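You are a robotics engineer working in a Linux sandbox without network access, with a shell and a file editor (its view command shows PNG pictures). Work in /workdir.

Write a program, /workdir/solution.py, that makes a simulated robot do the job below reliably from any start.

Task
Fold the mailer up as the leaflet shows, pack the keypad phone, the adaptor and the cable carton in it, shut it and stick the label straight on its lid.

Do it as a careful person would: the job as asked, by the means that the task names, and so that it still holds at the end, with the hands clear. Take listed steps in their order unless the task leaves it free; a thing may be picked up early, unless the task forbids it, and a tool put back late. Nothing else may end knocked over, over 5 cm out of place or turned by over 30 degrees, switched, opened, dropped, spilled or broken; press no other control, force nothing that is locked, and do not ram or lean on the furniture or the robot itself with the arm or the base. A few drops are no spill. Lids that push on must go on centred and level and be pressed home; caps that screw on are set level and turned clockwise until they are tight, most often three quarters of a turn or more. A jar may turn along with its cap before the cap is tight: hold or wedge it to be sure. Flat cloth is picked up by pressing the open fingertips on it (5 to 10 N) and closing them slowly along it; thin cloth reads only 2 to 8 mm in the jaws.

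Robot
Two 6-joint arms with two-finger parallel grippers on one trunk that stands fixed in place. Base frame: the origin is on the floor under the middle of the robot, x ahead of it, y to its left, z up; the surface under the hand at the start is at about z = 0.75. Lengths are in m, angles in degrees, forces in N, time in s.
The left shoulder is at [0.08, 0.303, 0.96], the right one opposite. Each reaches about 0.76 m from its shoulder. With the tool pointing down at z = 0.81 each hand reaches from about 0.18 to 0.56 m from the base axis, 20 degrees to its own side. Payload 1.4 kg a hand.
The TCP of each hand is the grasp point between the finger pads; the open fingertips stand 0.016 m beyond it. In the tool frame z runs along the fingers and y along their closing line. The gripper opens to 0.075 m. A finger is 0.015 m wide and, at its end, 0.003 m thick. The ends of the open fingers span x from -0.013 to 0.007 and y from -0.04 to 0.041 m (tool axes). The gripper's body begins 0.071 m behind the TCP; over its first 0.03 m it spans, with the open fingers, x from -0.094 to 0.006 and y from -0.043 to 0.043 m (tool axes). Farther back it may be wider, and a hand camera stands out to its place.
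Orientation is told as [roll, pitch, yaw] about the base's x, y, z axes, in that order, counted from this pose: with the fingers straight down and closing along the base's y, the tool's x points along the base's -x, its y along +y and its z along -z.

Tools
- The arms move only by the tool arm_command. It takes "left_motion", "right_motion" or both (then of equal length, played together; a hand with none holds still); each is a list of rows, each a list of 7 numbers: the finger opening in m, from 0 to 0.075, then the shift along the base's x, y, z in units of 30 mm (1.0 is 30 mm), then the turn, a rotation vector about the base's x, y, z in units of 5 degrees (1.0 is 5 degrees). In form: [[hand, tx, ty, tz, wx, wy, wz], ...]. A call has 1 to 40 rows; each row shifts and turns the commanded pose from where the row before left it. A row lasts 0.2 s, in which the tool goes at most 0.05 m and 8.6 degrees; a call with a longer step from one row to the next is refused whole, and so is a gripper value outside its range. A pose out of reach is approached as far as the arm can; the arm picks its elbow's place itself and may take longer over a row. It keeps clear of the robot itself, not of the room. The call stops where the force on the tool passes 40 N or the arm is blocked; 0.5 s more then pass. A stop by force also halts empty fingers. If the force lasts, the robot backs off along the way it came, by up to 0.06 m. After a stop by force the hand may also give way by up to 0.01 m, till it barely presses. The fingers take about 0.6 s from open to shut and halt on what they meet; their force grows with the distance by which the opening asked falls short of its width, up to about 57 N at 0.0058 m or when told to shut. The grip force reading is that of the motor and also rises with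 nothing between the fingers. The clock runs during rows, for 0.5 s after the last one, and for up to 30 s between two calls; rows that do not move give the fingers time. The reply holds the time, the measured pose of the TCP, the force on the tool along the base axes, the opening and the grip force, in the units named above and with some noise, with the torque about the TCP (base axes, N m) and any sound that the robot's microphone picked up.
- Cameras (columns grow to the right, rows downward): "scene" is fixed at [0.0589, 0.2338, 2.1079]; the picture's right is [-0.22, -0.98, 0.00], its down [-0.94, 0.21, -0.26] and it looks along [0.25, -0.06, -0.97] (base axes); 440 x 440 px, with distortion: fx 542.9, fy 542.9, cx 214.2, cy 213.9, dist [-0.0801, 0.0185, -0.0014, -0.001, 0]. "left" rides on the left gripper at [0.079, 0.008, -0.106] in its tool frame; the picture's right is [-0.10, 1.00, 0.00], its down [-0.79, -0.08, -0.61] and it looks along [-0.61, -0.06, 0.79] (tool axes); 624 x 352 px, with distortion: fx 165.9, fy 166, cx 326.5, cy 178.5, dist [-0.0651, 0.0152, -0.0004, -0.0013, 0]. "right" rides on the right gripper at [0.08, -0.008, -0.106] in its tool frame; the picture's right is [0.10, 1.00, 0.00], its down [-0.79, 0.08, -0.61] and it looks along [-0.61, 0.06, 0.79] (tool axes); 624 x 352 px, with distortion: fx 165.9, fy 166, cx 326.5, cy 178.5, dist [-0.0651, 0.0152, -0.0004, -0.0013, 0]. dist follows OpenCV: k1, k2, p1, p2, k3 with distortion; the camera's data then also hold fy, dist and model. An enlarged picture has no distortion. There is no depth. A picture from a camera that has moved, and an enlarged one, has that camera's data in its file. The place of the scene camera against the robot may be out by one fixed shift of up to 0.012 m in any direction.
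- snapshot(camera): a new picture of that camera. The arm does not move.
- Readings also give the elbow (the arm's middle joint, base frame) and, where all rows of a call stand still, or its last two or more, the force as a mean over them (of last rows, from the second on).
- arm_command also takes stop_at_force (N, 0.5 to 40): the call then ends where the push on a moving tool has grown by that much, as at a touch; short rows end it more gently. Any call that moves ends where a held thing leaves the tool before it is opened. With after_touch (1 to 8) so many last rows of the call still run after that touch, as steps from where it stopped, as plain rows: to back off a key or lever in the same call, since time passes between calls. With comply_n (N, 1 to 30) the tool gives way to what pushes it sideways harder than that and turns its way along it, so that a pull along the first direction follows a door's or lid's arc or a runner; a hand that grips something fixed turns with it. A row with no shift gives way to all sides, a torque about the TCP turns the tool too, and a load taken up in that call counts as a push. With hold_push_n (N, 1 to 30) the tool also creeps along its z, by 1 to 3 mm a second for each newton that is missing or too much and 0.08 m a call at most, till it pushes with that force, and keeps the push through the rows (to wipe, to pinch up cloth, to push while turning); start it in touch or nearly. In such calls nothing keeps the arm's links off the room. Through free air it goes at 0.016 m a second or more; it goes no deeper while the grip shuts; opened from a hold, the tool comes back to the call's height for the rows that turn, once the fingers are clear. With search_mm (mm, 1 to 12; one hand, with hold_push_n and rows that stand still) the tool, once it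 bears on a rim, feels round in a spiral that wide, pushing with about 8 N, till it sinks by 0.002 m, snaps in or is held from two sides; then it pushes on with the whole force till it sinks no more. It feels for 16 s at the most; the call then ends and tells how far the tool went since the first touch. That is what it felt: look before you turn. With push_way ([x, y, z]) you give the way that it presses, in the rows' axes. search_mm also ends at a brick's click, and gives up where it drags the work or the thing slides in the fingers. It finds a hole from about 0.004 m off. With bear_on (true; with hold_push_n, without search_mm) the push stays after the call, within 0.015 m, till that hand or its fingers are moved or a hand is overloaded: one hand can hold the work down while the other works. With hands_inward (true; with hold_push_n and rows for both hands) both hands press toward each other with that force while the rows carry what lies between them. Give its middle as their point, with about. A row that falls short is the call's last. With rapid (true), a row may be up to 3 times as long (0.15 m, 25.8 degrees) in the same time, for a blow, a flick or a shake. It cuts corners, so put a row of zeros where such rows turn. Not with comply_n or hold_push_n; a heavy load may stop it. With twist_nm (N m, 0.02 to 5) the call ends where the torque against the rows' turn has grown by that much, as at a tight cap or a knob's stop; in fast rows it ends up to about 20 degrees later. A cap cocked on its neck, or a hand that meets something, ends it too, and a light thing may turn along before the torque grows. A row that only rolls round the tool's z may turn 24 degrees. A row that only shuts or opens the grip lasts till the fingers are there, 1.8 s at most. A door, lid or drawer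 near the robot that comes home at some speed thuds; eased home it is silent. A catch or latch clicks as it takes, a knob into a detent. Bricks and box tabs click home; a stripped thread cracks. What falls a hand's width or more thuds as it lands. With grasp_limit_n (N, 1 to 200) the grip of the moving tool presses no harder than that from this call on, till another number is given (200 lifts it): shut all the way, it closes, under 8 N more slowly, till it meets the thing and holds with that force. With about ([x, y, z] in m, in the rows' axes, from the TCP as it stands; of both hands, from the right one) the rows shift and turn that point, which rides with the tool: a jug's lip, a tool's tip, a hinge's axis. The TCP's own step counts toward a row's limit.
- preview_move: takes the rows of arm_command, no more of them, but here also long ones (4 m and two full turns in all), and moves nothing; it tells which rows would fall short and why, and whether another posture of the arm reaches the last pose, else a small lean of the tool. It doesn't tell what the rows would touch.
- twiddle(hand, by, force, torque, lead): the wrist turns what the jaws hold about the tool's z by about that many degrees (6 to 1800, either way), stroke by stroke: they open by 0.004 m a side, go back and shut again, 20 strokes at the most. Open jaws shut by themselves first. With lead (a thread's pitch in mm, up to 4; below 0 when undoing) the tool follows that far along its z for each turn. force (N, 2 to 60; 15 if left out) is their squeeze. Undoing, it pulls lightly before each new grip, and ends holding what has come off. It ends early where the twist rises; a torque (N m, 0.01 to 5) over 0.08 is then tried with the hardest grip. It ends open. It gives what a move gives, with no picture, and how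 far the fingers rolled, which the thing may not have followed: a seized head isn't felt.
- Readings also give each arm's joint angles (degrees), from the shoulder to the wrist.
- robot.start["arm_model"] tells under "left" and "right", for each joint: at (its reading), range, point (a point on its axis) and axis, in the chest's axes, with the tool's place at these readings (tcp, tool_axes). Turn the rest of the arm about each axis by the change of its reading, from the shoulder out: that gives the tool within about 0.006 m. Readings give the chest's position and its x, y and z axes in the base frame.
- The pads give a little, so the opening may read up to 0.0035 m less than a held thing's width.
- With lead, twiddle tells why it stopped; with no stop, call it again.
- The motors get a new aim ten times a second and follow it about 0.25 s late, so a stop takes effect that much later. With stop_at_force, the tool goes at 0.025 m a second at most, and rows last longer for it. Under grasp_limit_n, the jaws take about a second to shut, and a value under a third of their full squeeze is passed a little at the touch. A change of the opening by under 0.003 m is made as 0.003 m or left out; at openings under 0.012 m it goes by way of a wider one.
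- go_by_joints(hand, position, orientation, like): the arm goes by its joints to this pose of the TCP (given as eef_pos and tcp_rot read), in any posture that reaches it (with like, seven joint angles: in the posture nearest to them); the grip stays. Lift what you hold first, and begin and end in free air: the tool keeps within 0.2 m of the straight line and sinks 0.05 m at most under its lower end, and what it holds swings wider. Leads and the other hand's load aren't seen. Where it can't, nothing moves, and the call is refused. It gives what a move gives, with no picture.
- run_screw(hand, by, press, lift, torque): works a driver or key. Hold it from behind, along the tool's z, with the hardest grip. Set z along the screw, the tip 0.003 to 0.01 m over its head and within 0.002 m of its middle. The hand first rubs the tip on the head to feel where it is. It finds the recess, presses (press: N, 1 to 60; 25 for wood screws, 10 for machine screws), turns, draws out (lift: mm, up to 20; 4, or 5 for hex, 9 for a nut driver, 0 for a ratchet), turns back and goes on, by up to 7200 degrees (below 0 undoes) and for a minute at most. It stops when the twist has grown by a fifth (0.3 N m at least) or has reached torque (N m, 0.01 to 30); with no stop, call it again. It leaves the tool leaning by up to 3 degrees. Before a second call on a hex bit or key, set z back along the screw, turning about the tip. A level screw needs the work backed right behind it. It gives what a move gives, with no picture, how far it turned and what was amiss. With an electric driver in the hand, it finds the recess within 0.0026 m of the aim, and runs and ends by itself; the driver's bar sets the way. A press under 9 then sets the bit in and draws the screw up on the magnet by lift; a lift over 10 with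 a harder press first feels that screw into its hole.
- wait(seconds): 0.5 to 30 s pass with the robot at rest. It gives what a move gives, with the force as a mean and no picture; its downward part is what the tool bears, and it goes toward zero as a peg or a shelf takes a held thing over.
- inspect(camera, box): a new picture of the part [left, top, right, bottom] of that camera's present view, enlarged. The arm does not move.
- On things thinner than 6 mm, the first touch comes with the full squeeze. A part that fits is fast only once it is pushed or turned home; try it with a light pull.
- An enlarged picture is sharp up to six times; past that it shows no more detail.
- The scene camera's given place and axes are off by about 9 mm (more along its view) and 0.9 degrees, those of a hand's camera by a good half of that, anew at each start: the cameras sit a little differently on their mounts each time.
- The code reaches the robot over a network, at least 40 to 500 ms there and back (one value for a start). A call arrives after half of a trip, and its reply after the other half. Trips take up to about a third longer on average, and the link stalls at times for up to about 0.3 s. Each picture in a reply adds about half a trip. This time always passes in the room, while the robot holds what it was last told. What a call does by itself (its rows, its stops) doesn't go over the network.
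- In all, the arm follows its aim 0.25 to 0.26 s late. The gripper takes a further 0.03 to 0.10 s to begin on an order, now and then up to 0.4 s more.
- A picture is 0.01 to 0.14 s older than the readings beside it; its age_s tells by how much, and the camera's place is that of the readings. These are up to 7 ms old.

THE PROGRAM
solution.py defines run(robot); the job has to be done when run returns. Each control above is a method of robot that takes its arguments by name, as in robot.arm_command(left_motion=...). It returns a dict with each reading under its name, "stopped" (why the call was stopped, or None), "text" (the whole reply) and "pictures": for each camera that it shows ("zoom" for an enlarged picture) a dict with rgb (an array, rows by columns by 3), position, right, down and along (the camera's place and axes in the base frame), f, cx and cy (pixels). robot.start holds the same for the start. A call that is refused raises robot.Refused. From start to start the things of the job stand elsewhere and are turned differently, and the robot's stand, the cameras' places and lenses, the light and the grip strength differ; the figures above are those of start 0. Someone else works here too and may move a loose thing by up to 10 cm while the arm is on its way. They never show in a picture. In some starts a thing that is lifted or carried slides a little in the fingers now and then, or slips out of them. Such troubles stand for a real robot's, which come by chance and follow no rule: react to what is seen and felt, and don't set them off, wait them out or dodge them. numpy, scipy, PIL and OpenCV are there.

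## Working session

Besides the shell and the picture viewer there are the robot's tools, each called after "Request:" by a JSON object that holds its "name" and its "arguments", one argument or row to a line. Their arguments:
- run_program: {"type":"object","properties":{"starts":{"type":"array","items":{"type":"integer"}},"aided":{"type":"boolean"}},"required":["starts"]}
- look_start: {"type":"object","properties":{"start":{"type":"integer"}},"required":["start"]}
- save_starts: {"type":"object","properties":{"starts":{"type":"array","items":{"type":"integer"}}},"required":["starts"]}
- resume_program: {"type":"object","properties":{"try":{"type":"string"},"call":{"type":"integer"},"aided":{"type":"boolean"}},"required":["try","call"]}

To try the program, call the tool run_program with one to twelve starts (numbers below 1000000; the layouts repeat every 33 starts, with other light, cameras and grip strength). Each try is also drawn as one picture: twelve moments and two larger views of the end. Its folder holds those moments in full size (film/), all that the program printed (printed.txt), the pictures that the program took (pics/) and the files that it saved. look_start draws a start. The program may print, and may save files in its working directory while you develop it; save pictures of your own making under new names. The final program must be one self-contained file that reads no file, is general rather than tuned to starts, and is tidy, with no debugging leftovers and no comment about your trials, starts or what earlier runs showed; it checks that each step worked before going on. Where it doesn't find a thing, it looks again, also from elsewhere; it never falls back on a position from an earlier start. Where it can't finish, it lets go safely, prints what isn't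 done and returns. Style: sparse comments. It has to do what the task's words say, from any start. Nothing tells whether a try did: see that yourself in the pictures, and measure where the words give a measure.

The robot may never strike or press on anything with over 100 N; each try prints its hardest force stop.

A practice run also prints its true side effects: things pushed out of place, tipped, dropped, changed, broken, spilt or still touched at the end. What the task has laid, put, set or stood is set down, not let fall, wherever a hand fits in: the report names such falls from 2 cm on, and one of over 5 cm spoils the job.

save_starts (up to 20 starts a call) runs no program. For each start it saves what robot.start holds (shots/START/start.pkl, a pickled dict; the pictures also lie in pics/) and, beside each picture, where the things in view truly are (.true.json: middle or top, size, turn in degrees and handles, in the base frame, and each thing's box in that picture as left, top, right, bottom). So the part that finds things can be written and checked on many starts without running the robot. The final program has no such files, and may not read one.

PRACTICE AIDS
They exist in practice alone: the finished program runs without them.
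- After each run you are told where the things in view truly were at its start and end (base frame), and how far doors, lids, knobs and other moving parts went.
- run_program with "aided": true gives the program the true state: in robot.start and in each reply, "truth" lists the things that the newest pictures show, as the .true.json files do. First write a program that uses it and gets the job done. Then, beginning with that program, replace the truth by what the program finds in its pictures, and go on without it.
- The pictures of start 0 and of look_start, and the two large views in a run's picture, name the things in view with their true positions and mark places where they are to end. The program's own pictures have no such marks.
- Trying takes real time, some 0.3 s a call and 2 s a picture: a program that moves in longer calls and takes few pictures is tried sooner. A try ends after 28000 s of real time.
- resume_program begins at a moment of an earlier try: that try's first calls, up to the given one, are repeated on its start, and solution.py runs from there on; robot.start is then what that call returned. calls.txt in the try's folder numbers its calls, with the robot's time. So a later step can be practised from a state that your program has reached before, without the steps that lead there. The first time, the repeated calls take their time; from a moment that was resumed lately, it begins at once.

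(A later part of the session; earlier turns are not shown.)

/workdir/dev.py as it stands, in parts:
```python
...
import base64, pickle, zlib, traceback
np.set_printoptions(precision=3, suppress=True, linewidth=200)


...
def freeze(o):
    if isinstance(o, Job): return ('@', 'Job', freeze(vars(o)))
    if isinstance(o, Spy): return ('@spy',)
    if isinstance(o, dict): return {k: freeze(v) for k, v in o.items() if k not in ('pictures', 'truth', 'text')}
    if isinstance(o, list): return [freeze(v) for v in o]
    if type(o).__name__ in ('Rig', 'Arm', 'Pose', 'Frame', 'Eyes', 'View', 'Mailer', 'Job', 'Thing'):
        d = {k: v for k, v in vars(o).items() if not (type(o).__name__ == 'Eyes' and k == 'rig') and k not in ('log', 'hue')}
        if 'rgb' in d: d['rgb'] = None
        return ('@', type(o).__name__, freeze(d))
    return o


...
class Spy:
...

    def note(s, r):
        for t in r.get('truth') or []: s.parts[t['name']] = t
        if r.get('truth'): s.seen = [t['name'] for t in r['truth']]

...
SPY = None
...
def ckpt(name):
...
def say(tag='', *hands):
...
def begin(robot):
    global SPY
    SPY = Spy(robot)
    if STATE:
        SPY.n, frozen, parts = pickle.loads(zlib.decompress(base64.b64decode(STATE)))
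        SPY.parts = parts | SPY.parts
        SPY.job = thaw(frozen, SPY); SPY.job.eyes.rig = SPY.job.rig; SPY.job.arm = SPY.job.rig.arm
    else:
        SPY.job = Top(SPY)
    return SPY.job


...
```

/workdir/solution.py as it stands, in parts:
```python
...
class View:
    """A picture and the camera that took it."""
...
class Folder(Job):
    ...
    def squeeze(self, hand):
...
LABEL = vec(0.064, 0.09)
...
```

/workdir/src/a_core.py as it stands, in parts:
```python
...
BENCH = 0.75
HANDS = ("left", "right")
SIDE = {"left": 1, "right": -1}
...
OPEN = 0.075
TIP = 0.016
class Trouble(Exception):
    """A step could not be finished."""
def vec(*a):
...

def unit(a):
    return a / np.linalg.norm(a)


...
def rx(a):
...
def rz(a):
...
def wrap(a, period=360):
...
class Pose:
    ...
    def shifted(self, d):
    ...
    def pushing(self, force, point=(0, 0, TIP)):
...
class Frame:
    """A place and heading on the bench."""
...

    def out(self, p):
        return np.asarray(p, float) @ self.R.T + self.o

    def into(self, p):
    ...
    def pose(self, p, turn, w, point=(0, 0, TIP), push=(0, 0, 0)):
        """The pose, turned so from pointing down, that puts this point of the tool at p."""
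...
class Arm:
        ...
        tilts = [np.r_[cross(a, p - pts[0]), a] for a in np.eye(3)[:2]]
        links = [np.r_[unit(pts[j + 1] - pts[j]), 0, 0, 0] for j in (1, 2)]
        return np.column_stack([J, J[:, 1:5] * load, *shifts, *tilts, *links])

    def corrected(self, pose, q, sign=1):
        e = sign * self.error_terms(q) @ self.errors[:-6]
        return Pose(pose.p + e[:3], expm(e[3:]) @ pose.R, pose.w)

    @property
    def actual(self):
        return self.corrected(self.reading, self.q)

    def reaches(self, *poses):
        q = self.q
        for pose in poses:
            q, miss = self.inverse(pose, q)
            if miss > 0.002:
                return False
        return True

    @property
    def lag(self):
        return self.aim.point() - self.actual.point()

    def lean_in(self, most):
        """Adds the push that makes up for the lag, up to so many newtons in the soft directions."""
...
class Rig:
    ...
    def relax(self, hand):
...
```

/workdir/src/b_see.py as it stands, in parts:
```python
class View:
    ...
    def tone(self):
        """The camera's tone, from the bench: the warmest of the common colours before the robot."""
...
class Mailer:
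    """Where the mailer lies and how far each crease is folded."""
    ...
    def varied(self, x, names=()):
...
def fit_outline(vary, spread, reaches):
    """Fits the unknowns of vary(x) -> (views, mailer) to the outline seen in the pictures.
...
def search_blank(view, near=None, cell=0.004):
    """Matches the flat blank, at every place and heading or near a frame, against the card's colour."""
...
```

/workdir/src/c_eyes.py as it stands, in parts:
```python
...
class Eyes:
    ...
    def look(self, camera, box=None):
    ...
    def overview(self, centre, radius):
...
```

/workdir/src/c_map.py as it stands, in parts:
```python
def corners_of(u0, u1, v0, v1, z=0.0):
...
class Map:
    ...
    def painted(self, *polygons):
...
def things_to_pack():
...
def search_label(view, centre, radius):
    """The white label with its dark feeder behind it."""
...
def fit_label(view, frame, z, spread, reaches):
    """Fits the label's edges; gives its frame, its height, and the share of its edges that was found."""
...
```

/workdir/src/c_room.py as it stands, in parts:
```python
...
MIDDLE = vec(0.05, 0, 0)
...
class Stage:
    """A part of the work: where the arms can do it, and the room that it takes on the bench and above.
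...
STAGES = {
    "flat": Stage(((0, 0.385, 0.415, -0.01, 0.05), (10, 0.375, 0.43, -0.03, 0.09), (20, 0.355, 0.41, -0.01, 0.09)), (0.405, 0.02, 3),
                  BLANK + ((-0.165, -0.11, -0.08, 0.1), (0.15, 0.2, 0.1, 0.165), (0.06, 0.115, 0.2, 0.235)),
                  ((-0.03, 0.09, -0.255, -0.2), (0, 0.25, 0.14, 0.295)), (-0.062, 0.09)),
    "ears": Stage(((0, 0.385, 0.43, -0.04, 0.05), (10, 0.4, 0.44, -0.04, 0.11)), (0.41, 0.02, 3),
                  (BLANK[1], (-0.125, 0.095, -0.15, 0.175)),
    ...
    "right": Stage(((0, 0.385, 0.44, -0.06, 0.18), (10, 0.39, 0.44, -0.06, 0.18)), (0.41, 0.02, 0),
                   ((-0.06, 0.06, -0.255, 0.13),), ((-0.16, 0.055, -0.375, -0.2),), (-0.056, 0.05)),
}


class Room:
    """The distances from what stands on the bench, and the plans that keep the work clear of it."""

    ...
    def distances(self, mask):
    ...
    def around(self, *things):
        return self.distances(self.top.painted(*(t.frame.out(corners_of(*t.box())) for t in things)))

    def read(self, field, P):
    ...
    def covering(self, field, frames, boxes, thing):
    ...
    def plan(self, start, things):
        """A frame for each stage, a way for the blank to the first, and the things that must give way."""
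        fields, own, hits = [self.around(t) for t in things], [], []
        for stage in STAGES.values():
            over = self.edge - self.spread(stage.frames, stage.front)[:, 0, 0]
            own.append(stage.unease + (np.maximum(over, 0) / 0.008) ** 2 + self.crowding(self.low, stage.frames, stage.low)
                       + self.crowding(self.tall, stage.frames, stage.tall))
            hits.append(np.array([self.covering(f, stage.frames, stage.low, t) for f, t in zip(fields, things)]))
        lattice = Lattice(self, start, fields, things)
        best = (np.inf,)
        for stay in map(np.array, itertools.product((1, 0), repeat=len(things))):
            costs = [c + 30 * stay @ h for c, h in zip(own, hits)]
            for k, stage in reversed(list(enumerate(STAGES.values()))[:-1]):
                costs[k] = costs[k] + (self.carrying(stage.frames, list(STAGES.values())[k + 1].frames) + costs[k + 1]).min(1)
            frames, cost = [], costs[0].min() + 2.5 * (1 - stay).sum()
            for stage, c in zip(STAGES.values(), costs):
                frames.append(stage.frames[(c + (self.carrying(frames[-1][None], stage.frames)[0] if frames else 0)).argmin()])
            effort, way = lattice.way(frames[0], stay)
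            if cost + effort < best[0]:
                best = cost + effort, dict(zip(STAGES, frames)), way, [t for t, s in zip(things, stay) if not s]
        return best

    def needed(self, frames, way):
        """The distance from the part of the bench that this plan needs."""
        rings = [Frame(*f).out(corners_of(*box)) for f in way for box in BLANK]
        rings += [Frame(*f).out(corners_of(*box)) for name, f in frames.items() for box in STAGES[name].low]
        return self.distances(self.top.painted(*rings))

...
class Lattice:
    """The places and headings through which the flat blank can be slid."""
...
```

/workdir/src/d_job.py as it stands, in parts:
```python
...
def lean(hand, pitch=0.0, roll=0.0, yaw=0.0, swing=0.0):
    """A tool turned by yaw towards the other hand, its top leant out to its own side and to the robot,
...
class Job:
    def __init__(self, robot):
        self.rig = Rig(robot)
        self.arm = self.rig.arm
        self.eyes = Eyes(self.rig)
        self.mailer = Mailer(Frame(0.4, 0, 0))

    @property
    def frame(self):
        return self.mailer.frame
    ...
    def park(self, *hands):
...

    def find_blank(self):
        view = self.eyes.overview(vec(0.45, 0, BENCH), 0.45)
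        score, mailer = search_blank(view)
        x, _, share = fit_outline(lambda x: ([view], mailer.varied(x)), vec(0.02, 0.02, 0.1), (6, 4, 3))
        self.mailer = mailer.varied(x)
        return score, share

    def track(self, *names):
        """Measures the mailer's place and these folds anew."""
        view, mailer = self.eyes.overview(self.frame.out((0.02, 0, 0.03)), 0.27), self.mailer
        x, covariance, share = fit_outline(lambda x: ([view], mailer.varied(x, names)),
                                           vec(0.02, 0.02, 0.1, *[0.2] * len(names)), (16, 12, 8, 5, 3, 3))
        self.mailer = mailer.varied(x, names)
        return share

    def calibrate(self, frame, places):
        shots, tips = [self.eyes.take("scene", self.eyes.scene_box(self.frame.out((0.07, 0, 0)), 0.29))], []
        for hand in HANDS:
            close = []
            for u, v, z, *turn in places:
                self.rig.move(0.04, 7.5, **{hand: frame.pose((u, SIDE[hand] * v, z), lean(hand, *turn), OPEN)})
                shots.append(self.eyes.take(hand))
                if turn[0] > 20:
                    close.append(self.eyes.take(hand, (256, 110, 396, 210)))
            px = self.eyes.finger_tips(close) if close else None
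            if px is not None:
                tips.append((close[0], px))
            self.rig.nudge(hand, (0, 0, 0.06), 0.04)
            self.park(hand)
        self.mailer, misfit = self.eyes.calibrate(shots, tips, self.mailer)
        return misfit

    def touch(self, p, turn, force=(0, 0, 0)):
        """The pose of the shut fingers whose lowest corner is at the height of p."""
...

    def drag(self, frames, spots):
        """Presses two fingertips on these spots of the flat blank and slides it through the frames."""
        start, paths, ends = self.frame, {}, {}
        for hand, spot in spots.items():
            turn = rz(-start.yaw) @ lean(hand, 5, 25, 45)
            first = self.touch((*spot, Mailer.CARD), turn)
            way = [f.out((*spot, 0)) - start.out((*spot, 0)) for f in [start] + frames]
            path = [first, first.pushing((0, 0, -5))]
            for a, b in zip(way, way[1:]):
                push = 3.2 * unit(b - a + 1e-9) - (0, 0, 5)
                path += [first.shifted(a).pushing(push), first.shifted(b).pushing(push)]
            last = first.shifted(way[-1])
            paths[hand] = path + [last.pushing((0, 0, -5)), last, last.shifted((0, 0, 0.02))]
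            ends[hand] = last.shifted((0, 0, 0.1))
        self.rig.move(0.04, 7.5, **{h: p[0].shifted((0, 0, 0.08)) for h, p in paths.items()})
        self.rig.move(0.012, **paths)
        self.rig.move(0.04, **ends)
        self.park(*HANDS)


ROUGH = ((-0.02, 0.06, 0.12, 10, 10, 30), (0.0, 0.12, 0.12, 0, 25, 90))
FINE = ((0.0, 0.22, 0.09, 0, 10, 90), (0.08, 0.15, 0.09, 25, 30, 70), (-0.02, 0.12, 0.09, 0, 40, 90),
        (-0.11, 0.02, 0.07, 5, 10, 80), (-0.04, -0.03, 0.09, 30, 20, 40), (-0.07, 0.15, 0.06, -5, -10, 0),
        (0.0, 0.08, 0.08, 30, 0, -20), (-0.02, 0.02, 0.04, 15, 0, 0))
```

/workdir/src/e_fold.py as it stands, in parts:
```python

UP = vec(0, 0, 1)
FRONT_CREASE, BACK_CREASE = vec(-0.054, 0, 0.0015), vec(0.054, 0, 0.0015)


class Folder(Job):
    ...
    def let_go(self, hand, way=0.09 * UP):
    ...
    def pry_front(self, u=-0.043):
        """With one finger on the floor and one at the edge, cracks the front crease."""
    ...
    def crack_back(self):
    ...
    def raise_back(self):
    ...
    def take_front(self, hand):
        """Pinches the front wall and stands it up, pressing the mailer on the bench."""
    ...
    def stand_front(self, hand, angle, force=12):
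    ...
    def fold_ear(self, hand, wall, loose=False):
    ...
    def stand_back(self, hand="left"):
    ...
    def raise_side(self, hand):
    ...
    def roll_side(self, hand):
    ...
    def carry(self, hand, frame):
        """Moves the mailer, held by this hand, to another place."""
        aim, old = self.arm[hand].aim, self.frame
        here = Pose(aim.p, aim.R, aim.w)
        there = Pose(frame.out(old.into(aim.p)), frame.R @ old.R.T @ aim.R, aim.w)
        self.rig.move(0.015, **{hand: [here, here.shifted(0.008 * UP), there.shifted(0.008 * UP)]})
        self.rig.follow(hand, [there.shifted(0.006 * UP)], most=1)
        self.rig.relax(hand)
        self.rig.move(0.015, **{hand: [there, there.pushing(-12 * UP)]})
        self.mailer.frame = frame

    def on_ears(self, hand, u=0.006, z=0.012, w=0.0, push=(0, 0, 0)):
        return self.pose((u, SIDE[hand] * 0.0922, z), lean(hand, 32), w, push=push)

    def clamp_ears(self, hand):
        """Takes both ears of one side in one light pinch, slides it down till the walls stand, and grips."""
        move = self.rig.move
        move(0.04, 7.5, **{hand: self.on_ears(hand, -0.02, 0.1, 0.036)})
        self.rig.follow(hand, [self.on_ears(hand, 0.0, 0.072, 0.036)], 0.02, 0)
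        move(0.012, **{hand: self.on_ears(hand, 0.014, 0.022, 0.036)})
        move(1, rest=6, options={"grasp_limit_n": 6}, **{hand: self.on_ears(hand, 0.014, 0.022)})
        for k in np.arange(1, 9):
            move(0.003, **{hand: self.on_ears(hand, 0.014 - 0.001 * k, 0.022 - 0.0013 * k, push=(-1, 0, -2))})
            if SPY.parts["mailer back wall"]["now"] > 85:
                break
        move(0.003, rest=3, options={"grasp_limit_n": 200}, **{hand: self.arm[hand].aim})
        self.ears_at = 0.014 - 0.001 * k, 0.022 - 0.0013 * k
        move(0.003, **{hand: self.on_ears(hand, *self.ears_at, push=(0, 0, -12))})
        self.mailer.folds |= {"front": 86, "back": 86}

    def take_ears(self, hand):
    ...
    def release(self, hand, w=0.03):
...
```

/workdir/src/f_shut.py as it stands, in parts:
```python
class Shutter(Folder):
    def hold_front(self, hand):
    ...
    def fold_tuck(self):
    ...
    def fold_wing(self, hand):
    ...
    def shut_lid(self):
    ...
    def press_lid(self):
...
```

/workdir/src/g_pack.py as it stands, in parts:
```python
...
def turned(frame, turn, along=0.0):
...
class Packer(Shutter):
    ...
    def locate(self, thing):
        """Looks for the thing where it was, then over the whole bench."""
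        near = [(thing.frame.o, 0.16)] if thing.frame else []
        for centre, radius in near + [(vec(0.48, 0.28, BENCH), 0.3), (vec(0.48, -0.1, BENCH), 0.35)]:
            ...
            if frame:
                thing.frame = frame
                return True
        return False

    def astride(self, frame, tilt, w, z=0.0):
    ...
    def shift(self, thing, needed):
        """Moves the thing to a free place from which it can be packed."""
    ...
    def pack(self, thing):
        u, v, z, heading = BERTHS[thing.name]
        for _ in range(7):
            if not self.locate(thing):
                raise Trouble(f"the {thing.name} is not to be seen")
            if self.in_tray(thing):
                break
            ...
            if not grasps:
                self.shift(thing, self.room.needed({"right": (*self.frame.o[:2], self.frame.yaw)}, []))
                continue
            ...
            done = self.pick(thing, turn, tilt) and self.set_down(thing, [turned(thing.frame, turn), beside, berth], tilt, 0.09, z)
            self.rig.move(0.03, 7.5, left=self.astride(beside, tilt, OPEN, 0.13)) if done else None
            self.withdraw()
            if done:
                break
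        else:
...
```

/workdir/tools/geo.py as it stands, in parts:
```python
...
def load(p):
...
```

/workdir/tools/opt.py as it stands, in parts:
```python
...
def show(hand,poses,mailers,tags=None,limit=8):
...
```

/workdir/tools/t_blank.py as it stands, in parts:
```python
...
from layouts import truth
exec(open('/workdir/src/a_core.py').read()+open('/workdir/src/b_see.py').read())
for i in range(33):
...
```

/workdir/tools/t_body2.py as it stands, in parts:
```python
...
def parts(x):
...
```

```bash
cd /workdir && python3 - <<'P'
s=open('src/d_job.py').read()
a=s.index('    def find_blank(self):'); b=s.index('    def calibrate(self, frame, places):')
s=s[:a]+'''    def find_blank(self):
        for centre, radius in ((0.45, 0.45), (0.5, 0.36), (0.45, 0.55)):
            view = self.eyes.overview(vec(centre, 0, BENCH), radius)
            score, mailer = search_blank(view)
            x, _, share = fit_outline(lambda x: ([view], mailer.varied(x)), vec(0.02, 0.02, 0.1), (6, 4, 3))
            if score > 0.6 and share > 0.4:
                self.mailer = mailer.varied(x)
                return
        raise Trouble("the flat mailer is not to be seen")

    def measure(self, *names):
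        """The mailer with its place and these folds measured anew, and the share of its outline that fits."""
        view, mailer = self.eyes.overview(self.frame.out((0.02, 0, 0.03)), 0.27), self.mailer
        x, covariance, share = fit_outline(lambda x: ([view], mailer.varied(x, names)),
                                           vec(0.02, 0.02, 0.1, *[0.2] * len(names)), (16, 12, 8, 5, 3, 3))
        return mailer.varied(x, names), share

    def track(self, *names):
        self.mailer, share = self.measure(*names)
        return share

'''+s[b:]
a=s.index('    def drag(self, frames, spots):'); b=s.index('ROUGH = ')
s=s[:a]+'''    def drag(self, frames):
        """Presses two fingertips on the flat blank and slides it through the frames."""
        start, paths = self.frame, {}
        frames = [start] + frames
        across = rz(-start.yaw - wrap(frames[-1].yaw - start.yaw) / 2) @ vec(0, 0.08, 0)
        middle = min((vec(u, 0, Mailer.CARD) for u in np.arange(-0.03, 0.14, 0.015)),
                     key=lambda p: max(np.linalg.norm(f.out(p)[:2] - (0.385, 0.02)) for f in frames))
        for hand in HANDS:
            spot = middle + SIDE[hand] * across
            way = [f.out(spot) - start.out(spot) for f in frames]
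            for pitch in (5, 14, 22, 30):
                first = self.touch(spot, rz(-start.yaw) @ lean(hand, pitch, 25, 45))
                if self.arm[hand].reaches(*(first.shifted(1.1 * d + 0.02 * first.R[:, 2] + 0.02 * UP) for d in way)):
                    break
            path = [first.shifted(0.01 * UP), first, first.pushing(-5 * UP)]
            for a, b in zip(way, way[1:]):
                push = 3.2 * unit(b - a + 1e-9) - 5 * UP
                path += [first.shifted(a).pushing(push), first.shifted(b).pushing(push)]
            last = first.shifted(way[-1])
            paths[hand] = path + [last.pushing(-5 * UP), last, last.shifted(0.02 * UP)]
        self.rig.move(0.04, 7.5, **{h: p[0].shifted(0.07 * UP) for h, p in paths.items()})
        self.rig.move(0.012, **paths)
        self.rig.move(0.04, **{h: self.arm[h].aim.shifted(0.08 * UP) for h in HANDS})
        self.park(*HANDS)


'''+s[b:]
s=s.replace('''        self.mailer = Mailer(Frame(0.4, 0, 0))
''','''        self.mailer = Mailer(Frame(0.4, 0, 0))
        self.things = things_to_pack()
        self.label = self.room = self.plan = None
''')
open('src/d_job.py','w').write(s)

s=open('src/a_core.py').read()
s=s.replace('''def unit(a):''','''UP = vec(0, 0, 1)


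def unit(a):''',1)
s=s.replace('''    def out(self, p):
        return np.asarray(p, float) @ self.R.T + self.o
''','''    @property
    def place(self):
        return vec(*self.o[:2], self.yaw)

    def near(self, other, distance, turn):
        return np.linalg.norm(self.o - other.o) < distance and abs(wrap(self.yaw - other.yaw)) < turn

    def out(self, p):
        return np.asarray(p, float) @ self.R.T + self.o
''')
open('src/a_core.py','w').write(s)

s=open('src/e_fold.py').read()
s=s.replace('UP = vec(0, 0, 1)\n','')
a=s.index('        for k in np.arange(1, 9):'); b=s.index('        self.mailer.folds |= {"front": 86, "back": 86}')
s=s[:a]+'''        slide = 0.0
        for _ in range(7):
            seen = self.mailer.folds["back"] = self.measure("back")[0].folds["back"]
            if seen > 86.3 or slide > 13:
                break
            slide += np.clip(0.8 * (87.5 - seen), 1, 4)
            move(0.0015, **{hand: self.on_ears(hand, 0.014 - 0.001 * slide, 0.022 - 0.0013 * slide, push=(-1, 0, -2))})
        move(0.003, rest=3, options={"grasp_limit_n": 200}, **{hand: self.arm[hand].aim})
        move(0.003, **{hand: self.on_ears(hand, 0.014 - 0.001 * slide, 0.022 - 0.0013 * slide, push=-12 * UP)})
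'''+s[b:]
s=s.replace('''        aim, old = self.arm[hand].aim, self.frame
''','''        aim, old = self.arm[hand].aim, self.frame
        if old.near(frame, 0.008, 3):
            return
''')
s=s.replace('''        self.mailer.frame = frame

''','''        self.mailer.frame = frame
        self.track()

''')
open('src/e_fold.py','w').write(s)

s=open('src/c_room.py').read()
s=s.replace('''((-0.16, 0.055, -0.375, -0.2),), (-0.056, 0.05)),
''','''((-0.16, 0.055, -0.375, -0.2),), (-0.056, 0.05)),
    "pack": Stage(((0, 0.385, 0.43, -0.05, 0.1), (10, 0.385, 0.43, -0.05, 0.1)), (0.41, -0.02, 3),
                  ((-0.06, 0.06, -0.1, 0.13),), ((0.04, 0.08, -0.14, 0.14), (-0.06, 0.06, -0.14, 0.2)), (-0.056, 0.05)),
    "shut": Stage(((5, 0.37, 0.415, 0.06, 0.12), (10, 0.37, 0.415, 0.06, 0.12)), (0.39, 0.075, 7),
                  ((-0.06, 0.06, -0.1, 0.1),), ((-0.11, 0, -0.25, 0.25),), (-0.056, 0.05)),
''')
s=s.replace('''hits.append(np.array([self.covering(f, stage.frames, stage.low, t) for f, t in zip(fields, things)]))
''','''hits.append(np.array([self.covering(f, stage.frames, stage.low, t) for f, t in zip(fields, things)]))
        hits[-1][:] = False
''')
s=s.replace("for name, f in frames.items() for box in STAGES[name].low]","for name, f in frames.items() if name != \"shut\" for box in STAGES[name].low]")
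s=s.replace('''    def needed(self, frames, way):''','''    def way(self, start, goal, things):
        return Lattice(self, start, [self.around(t) for t in things], things).way(goal, np.ones(len(things)))[1]

    def needed(self, frames, way):''')
s=s.replace('''        return self.distances(self.top.painted(*(t.frame.out(corners_of(*t.box())) for t in things)))''','''        return self.distances(self.top.painted(*(t.frame.out(corners_of(*t.box())) for t in things)))''')
open('src/c_room.py','w').write(s)

s=open('src/g_pack.py').read()
s=s.replace('''self.room.needed({"right": (*self.frame.o[:2], self.frame.yaw)}, [])''','''self.room.needed({"pack": self.frame.place}, [])''')
s=s.replace('''            self.rig.move(0.03, 7.5, left=self.astride(beside, tilt, OPEN, 0.13)) if done else None
''','''            if abs(self.frame.into(self.arm["left"].aim.p)[1]) < 0.12:
                self.rig.move(0.03, 7.5, left=self.astride(beside, tilt, OPEN, 0.11))
''')
open('src/g_pack.py','w').write(s)
P
cat > src/h_label.py <<'E'


LID = 0.0665


class Labeller(Packer):
    def on_label(self, frame, z, w=0.0, back=0.0, left=0.0, tip=0.0, pitch=58):
        """The right fingers on the near right corner of a label that lies at this height."""
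        p = (0.014 - LABEL[0] / 2 - back, 0.007 - LABEL[1] / 2 + left, z)
        return frame.pose(p, rx(-tip) @ lean("right", pitch, 38, -90), w)

    def find_label(self):
        for centre, radius in ((vec(0.5, -0.27, BENCH), 0.28), (vec(0.5, 0, BENCH), 0.5)):
            view = self.eyes.overview(centre, radius)
            score, rough = search_label(view, centre, radius)
            if score > 0.7:
                self.label = fit_label(view, rough, FEEDER_HEIGHT, vec(0.01, 0.01, 1e-4, 1e-4, 1e-4, 0.1), (8, 4, 3))[0]
                return
        raise Trouble("the label is not to be seen")

    def pinch_label(self):
        """Takes the label by its corner, where it stands out from the feeder; gives the height at which it did."""
        move, follow, label = self.rig.move, self.rig.follow, self.label
        move(0.04, 7.5, right=self.on_label(label, FEEDER_HEIGHT + 0.07, 0.03, 0.05, -0.01))
        move(0.02, right=self.on_label(label, FEEDER_HEIGHT + 0.045, 0.03, 0.035, -0.01))
        label, z, share = fit_label(self.eyes.look("right", (236, 60, 436, 220)), label, FEEDER_HEIGHT,
                                    vec(0.015, 0.015, 0.015, 0.03, 0.03, 0.08), (40, 24, 12, 6, 3))
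        if share < 0.7:
            return None
        self.label = label
        follow("right", [self.on_label(label, z + 0.008, 0.03, 0.03, -0.01)], 0.02, 0)
        follow("right", [self.on_label(label, z + 0.002, 0.028)], 0.01, 1)
        move(0.005, rest=3, right=self.on_label(label, z + 0.002))
        self.rig.relax("right")
        return z

    def peel_label(self, z):
        way = ((0.01, 0, 0, 0), (0.022, -0.003, 0.003, 5), (0.036, -0.006, 0.008, 10), (0.05, -0.008, 0.014, 14),
               (0.065, -0.01, 0.02, 14), (0.08, -0.01, 0.026, 10), (0.1, 0, 0.03, 0))
        for up, back, left, tip in way:
            moved = self.rig.move(0.008, right=self.on_label(self.label, z + up, 0, back, left, tip))
            if not moved or np.linalg.norm(self.arm["right"].lag) > 0.025:
                return False
        return True

    def lay_label(self, place):
        move = self.rig.move
        move(0.03, right=[self.on_label(place, 0.16), self.on_label(place, LID + 0.052, 0, -0.008, 0, -8)])
        way = ((0.04, -0.01, -8), (0.03, -0.009, -7), (0.02, -0.005, -4), (0.01, -0.0015, 0))
        move(0.006, right=[self.on_label(place, LID + z, 0, back, 0, tip) for z, back, tip in way])
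        self.rig.follow("right", [self.on_label(place, LID + 0.004)], 0.006, 0)

    def on_patch(self, place, u, v, over=0.0, force=0.0):
        """The left fingertip on the label."""
        return place.pose((u, v, LID + over), lean("left", 8, 22, 90), 0, (0.006, 0, TIP), -force * UP)

    def dab(self, place, spots):
        path = []
        for u, v in spots:
            above, on = self.on_patch(place, u, v, 0.007), self.on_patch(place, u, v, force=5)
            path += [above, on, on, above]
        return self.rig.move(0.02, left=path)

    def press_label(self, held, place):
        move = self.rig.move
        move(0.04, 7.5, left=self.on_patch(place, 0.013, 0.036, 0.08))
        self.rig.follow("left", [self.on_patch(place, 0.013, 0.036, 0.008)], 0.02, 0)
        self.dab(place, [(0.013, 0.036), (0, 0.018), (0.013, 0)])
        move(0.01, left=[self.on_patch(place, 0, 0, 0.007), self.on_patch(place, 0, 0, force=8)])
        move(0.006, rest=1, right=self.on_label(held, LID + 0.014, 0.016, -0.006))
        move(0.006, right=[self.on_label(held, LID + 0.014, 0.016, back, left) for back, left in ((0.004, -0.006), (0.012, -0.014), (0.025, -0.03))])
        move(0.03, right=self.on_label(held, LID + 0.06, 0.016, 0.04, -0.06))
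        self.park("right")
        for v in range(2, -3, -1):
            self.dab(place, [(0.0128 * u * (-1) ** v, 0.018 * v) for u in range(-2, 3)])
        self.let_go("left")
        self.park("left")
E
cat > src/z_run.py <<'E'


class Worker(Labeller):
    def learn_cameras(self, places, frame=None):
        """Calibrates on the flat blank; again, if the blank was moved meanwhile."""
        errors = [self.arm[h].errors for h in HANDS] + [self.eyes.scene_error]
        for _ in range(3):
            self.calibrate(frame or self.frame, places)
            fitted = self.frame
            self.find_blank()
            if fitted.near(self.frame, 0.006, 2):
                self.mailer.frame = fitted
                return
            self.arm["left"].errors, self.arm["right"].errors, self.eyes.scene_error = errors
            self.find_blank()
        raise Trouble("the cameras could not be calibrated")

    def survey(self):
        self.park(*HANDS)
        self.find_blank()
        self.learn_cameras(ROUGH, Frame(*np.clip(self.frame.out(MIDDLE / 2)[:2], (0.38, -0.04), (0.43, 0.04)), 0))
        self.find_label()
        for thing in self.things:
            self.locate(thing)
        self.room = Room(self.eyes.look("scene"), self.mailer, self.things, self.label)

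    def make_room(self):
        _, self.plan, way, in_way = self.room.plan(self.frame, self.things)
        needed = self.room.needed(self.plan, way)
        for thing in in_way:
            for _ in range(5):
                self.locate(thing)
                if self.shift(thing, needed):
                    break
            else:
                raise Trouble(f"the {thing.name} could not be moved aside")

    def place_blank(self):
        goal = self.plan["flat"]
        for _ in range(10):
            self.find_blank()
            if (abs(self.frame.o[:2] - goal[:2]) < (0.007, 0.012)).all() and abs(wrap(self.frame.yaw - goal[2])) < 3:
                return self.learn_cameras(FINE)
            way = self.room.way(self.frame, goal, self.things)
            turns = abs(way[:, 2] - self.frame.yaw)
            if turns.max() > 56 and len(way) > 1:
                way = way[:np.argmax(turns > turns.max() / np.ceil(turns.max() / 53) + 3)]
            self.drag([Frame(*f) for f in way[:1:-3][::-1]] or [Frame(*way[-1])])
        raise Trouble("the blank could not be slid into place")

    def go_to(self, hand, stage):
        self.carry(hand, Frame(*self.plan[stage]))

    def fold_ends(self):
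        self.pry_front()
        self.crack_back()
        self.raise_back()
        self.park(*HANDS)
        self.track("front", "back", "lid")

    def fold_left_ears(self):
        self.take_front("right")
        self.go_to("right", "ears")
        self.track("back")
        self.fold_ear("left", "back", True)
        self.fold_ear("left", "front")
        self.park("left")
        self.track("back", "left back ear", "left front ear")
        self.stand_back()
        self.stand_front("right", 87)
        self.clamp_ears("left")
        self.release("right")

    def fold_right_ears(self):
        self.fold_ear("right", "back")
        self.fold_ear("right", "front")
        self.take_ears("right")
        self.release("left")

    def fold_left_side(self):
        self.go_to("right", "left")
        self.raise_side("left")
        self.roll_side("left")
        self.release("right")
        self.park("right")

    def fold_right_side(self):
        self.go_to("left", "right")
        self.raise_side("right")
        self.roll_side("right")
        self.release("right")
        self.park("right")
        self.go_to("left", "pack")
        self.release("left")
        self.park("left")
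        self.mailer.folds |= {"front": 89, "back": 88, "lid": 0}
        self.track()

    def pack_all(self):
        for thing in list(self.things):
            self.pack(thing)
        self.track()

    def fold_flaps(self):
        self.hold_front("left")
        self.go_to("left", "shut")
        self.fold_tuck()
        self.fold_wing("right")
        self.park("right")
        self.release("left", 0.026)
        self.park("left")
        self.track()
        self.hold_front("right")
        self.fold_wing("left")
        self.park("left")
        self.release("right", 0.026)
        self.park("right")
        self.track("tuck")

    def shut(self):
        self.shut_lid()
        self.press_lid()
        self.park("left")
        self.mailer.folds |= {"back": 90, "lid": 90, "tuck": 90, "left wing": 90, "right wing": 90}
        self.track()

    def stick_label(self):
        self.find_label()
        z = self.pinch_label()
        if z is None or not self.peel_label(z):
            raise Trouble("the label could not be taken")
        held = Frame(*self.frame.out((-0.007, -0.005, 0))[:2], self.frame.yaw)
        self.lay_label(held)
        self.press_label(held, turned(held, 0, 0.007))

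    def steps(self):
        return (self.survey, self.make_room, self.place_blank, self.fold_ends, self.fold_left_ears, self.fold_right_ears,
                self.fold_left_side, self.fold_right_side, self.pack_all, self.fold_flaps, self.shut, self.stick_label)


def run(robot):
    job = Worker(robot)
    try:
        for step in job.steps():
            step()
    except Trouble as trouble:
        print("Not done:", trouble)
E
python3 - <<'P'
s=open('/workdir/src/g_pack.py').read()
s=s.replace('''                thing.frame = frame
                return True
        return False
''','''                thing.frame = frame
                return
        raise Trouble(f"the {thing.name} is not to be seen")
''')
s=s.replace('''            if not self.locate(thing):
                raise Trouble(f"the {thing.name} is not to be seen")
''','''            self.locate(thing)
''')
open('/workdir/src/g_pack.py','w').write(s)
P
python3 -c "
import pickle
d=pickle.load(open('/workdir/runs/079_start101/data.pkl','rb'))
for k,v in d['parts'].items(): print(k,{a:b for a,b in v.items() if a not in('name','box')})
" | cut -c1-260
```

```text
mailer {'centre': [0.483, -0.068, 0.751], 'size': [0.191, 0.108, 0.003], 'yaw': 148.0, 'tilt': 0, 'foot_top_z': [0.75, 0.753]}
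keypad phone {'centre': [0.381, 0.135, 0.758], 'size': [0.047, 0.108, 0.017], 'yaw': 111.0, 'tilt': 0, 'foot_top_z': [0.75, 0.767]}
mailer inside {'top': [0.481, -0.072, 0.753], 'size': [0.147, 0.081], 'yaw': 148.0}
adaptor {'centre': [0.494, 0.232, 0.761], 'size': [0.038, 0.072, 0.023], 'yaw': 131.0, 'tilt': 0, 'foot_top_z': [0.75, 0.773]}
cable carton {'centre': [0.721, 0.096, 0.759], 'size': [0.042, 0.064, 0.018], 'yaw': -59.0, 'tilt': 0, 'foot_top_z': [0.75, 0.768]}
label {'centre': [0.469, -0.414, 0.825], 'size': [0.09, 0.064, 0.0], 'yaw': -79.0, 'tilt': 0, 'foot_top_z': [0.825, 0.826]}
mailer lid {'centre': [0.392, -0.212, 0.751], 'moves': 'turns', 'axis': [-0.85, 0.53, 0.0], 'pivot': [0.42, -0.167, 0.751], 'now': -0.0, 'shut_open': [90.0, 0.0]}
mailer right lid wing {'centre': [0.301, -0.154, 0.751], 'handles': [[0.276, -0.151, 0.751]], 'moves': 'turns', 'axis': [0.53, 0.85, 0.0], 'pivot': [0.322, -0.165, 0.751], 'now': 0.0, 'shut_open': [90.0, 0.0]}
mailer tuck flap {'centre': [0.35, -0.279, 0.751], 'handles': [[0.339, -0.296, 0.751]], 'moves': 'turns', 'axis': [-0.85, 0.53, 0.0], 'pivot': [0.365, -0.256, 0.751], 'now': -0.0, 'shut_open': [90.0, 0.0]}
mailer right inner wall {'centre': [0.316, 0.037, 0.751], 'handles': [[0.297, 0.049, 0.751]], 'moves': 'turns', 'axis': [0.53, 0.85, 0.0], 'pivot': [0.343, 0.02, 0.751], 'now': 0.0, 'shut_open': [90.0, 0.0]}
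mailer back wall {'centre': [0.437, -0.141, 0.751], 'moves': 'turns', 'axis': [-0.85, 0.53, 0.0], 'pivot': [0.454, -0.114, 0.751], 'now': -0.0, 'shut_open': [90.0, 0.0]}
mailer right back ear {'centre': [0.34, -0.077, 0.751], 'handles': [[0.326, -0.064, 0.751]], 'moves': 'turns', 'axis': [0.53, 0.85, 0.0], 'pivot': [0.359, -0.092, 0.751], 'now': 0.0, 'shut_open': [90.0, 0.0]}
mailer right wall top {'centre': [0.345, 0.018, 0.751], 'moves': 'turns', 'axis': [0.53, 0.85, 0.0], 'pivot': [0.348, 0.017, 0.751], 'now': 0.0, 'shut_open': [90.0, 0.0]}
mailer right front ear {'centre': [0.429, 0.065, 0.751], 'handles': [[0.412, 0.071, 0.751]], 'moves': 'turns', 'axis': [0.53, 0.85, 0.0], 'pivot': [0.451, 0.054, 0.751], 'now': -0.0, 'shut_open': [90.0, 0.0]}
mailer right outer wall {'centre': [0.375, 0.0, 0.751], 'moves': 'turns', 'axis': [0.53, 0.85, 0.0], 'pivot': [0.402, -0.017, 0.751], 'now': -0.0, 'shut_open': [90.0, 0.0]}
mailer left lid wing {'centre': [0.483, -0.269, 0.751], 'handles': [[0.497, -0.29, 0.751]], 'moves': 'turns', 'axis': [-0.53, -0.85, 0.0], 'pivot': [0.465, -0.255, 0.751], 'now': 0.0, 'shut_open': [90.0, 0.0]}
blue lead {'centre': [0.403, 0.463, 0.752], 'corners': [[0.491, 0.487, 0.754], [0.334, 0.481, 0.752], [0.332, 0.443, 0.752], [0.491, 0.439, 0.755]], 'top_z': 0.755}
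label feeder {'centre': [0.519, -0.405, 0.787], 'size': [0.12, 0.118, 0.075], 'yaw': -79.0, 'tilt': 0, 'foot_top_z': [0.75, 0.825]}
green lead {'centre': [0.403, 0.351, 0.752], 'corners': [[0.491, 0.375, 0.756], [0.334, 0.372, 0.752], [0.334, 0.336, 0.752], [0.491, 0.327, 0.756]], 'top_z': 0.756}
yellow plug {'centre': [0.514, 0.549, 0.755], 'size': [0.011, 0.011, 0.05], 'yaw': -90.0, 'tilt': 90, 'foot_top_z': [0.748, 0.762]}
blue plug {'centre': [0.511, 0.439, 0.755], 'size': [0.017, 0.01, 0.045], 'yaw': -90.0, 'tilt': 90, 'foot_top_z': [0.75, 0.76]}
green plug {'centre': [0.512, 0.375, 0.756], 'size': [0.012, 0.012, 0.046], 'yaw': -90.0, 'tilt': 90, 'foot_top_z': [0.75, 0.762]}
mailer left back ear {'centre': [0.536, -0.201, 0.751], 'handles': [[0.554, -0.208, 0.751]], 'moves': 'turns', 'axis': [-0.53, -0.85, 0.0], 'pivot': [0.515, -0.19, 0.751], 'now': 0.0, 'shut_open': [90.0, 0.0]}
```

```bash
cd /workdir && python3 - <<'P'
s=open('dev.py').read()
s=s.replace('''np.set_printoptions(precision=3, suppress=True, linewidth=200)
''','''import time, builtins
np.set_printoptions(precision=3, suppress=True, linewidth=200)
_log = open('log.txt', 'w')


def print(*a, **k):
    builtins.print(*a, **k, file=_log, flush=True)
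''')
s=s.replace("'Job', 'Thing'):","'Job', 'Thing', 'Room', 'Map'):")
s=s.replace("        if 'rgb' in d: d['rgb'] = None\n","        if 'rgb' in d: d['rgb'] = None\n        if type(o).__name__ == 'Map': d = {k: d[k] for k in ('x', 'y', 'cell')}\n")
s=s.replace("def note(s, r):\n","def note(s, r):\n        s.clock = r.get('clock', 0)\n")
s=s.replace("SPY.job.arm = SPY.job.rig.arm\n","SPY.job.arm = SPY.job.rig.arm\n        if not hasattr(SPY.job.eyes, 'tones'): SPY.job.eyes.tones = {c: View(p).tone() for c, p in robot.start['pictures'].items()}\n")
s+='''

def watch(cls, name, show=None):
    f = getattr(cls, name)

    def g(self, *a, **k):
        r = f(self, *a, **k)
        print('   .%s' % name, *(show(self, r, *a) if show else [r])); return r
    setattr(cls, name, g)


def true_of(name, frame=None):
    t = SPY.parts.get(name)
    if not t: return '-'
    m = SPY.parts['mailer']; f = SPY.job.frame
    if frame == 'box':
        F = Frame(*m['centre'][:2], m['yaw'] + 90); return '%s %.0f t%.0f' % (np.round(F.into(t['centre']) * 1000).astype(int), wrap(t['yaw'] + 90 - F.yaw), t['tilt'])
    return '%s %.0f t%.0f' % (np.round(frame.into(t['centre']) * 1000).astype(int), wrap(t['yaw'] + 90 - frame.yaw, 180), t['tilt'])


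def P3(f): return '(%.3f %.3f %.0f)' % tuple(f.place if isinstance(f, Frame) else f)


watch(Job, 'find_blank', lambda j, r: [P3(j.frame), true_of('mailer', j.frame)])
watch(Job, 'calibrate', lambda j, r, *a: [np.round(r, 1), P3(j.frame), true_of('mailer', j.frame)])
watch(Job, 'measure', lambda j, r, *a: [{n: round(r[0].folds[n], 1) for n in a}, '%.2f' % r[1], P3(r[0].frame), [SPY.parts.get('mailer %s' % n, {}).get('now') for n in ('back wall', 'lid')]])
watch(Room, 'plan', lambda j, r, *a: ['%.1f' % r[0], *map(P3, r[1].values()), [t.name for t in r[3]], 'edge %.3f' % j.edge])
watch(Packer, 'spot', lambda j, r, t, *a: [t.name, r and P3(r), r and true_of(t.name, r)])
watch(Packer, 'pick', lambda j, r, t, *a: [r, t.name, a, 'w%.0f' % (1000 * j.arm['left'].reading.w)])
watch(Packer, 'set_down', lambda j, r, t, fr, *a: [r, t.name, P3(fr[-1]), true_of(t.name, fr[-1])])
watch(Packer, 'pack', lambda j, r, t: [t.name, true_of(t.name, 'box')])
watch(Folder, 'pry_front')
watch(Labeller, 'find_label', lambda j, r: [P3(j.label), true_of('label', j.label)])
watch(Labeller, 'pinch_label', lambda j, r: [r, P3(j.label), true_of('label', j.label), j.squeeze('right'), j.arm['right'].reading.w])
watch(Labeller, 'peel_label', lambda j, r, z: [r, true_of('label', j.label), j.squeeze('right')])
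watch(Labeller, 'lay_label', lambda j, r, z: [true_of('label', 'box')])
watch(Labeller, 'press_label', lambda j, r, *z: [true_of('label', 'box')])


def now(n): return SPY.parts.get('mailer ' + n, {}).get('now', np.nan)


FAILED = {
    'fold_ends': lambda: now('back wall') < 60 or now('front wall') < 25,
    'fold_left_ears': lambda: min(now('left back ear'), now('left front ear')) < 80,
    'fold_right_ears': lambda: min(now('right back ear'), now('right front ear')) < 80,
    'fold_left_side': lambda: now('left outer wall') < 85,
    'fold_right_side': lambda: now('right outer wall') < 85,
    'shut': lambda: now('lid') < 70,
}


def steps(robot, first=None, last=None):
    j = begin(robot); t0 = time.time(); names = [s.__name__ for s in j.steps()]; res = 'all steps'
    for step in j.steps()[names.index(first) if first else 0:names.index(last) + 1 if last else None]:
        try: step()
        except Exception:
            print('#### FAIL', step.__name__, traceback.format_exc()[-700:]); res = 'exception in ' + step.__name__; break
        print('####', step.__name__, 'call', SPY.n, 't=%.0f' % SPY.clock, 'real %.0f' % (time.time() - t0)); say('####'); ckpt(step.__name__)
        if FAILED.get(step.__name__, bool)(): print('#### ABORT', step.__name__); res = 'bad after ' + step.__name__; break
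    builtins.print(res)
    return j
'''
open('dev.py','w').write(s)
P
echo 'def run(robot): steps(robot)' > exp.py; ./build.sh && python3 -m pyflakes solution.py 2>/dev/null | head; python3 - <<'P'
import os,sys
os.chdir('/tmp')
exec(open('/workdir/solution.py').read())
builtins.print('ok',Top)
P
```

```text
ok <class '__main__.Worker'>
```

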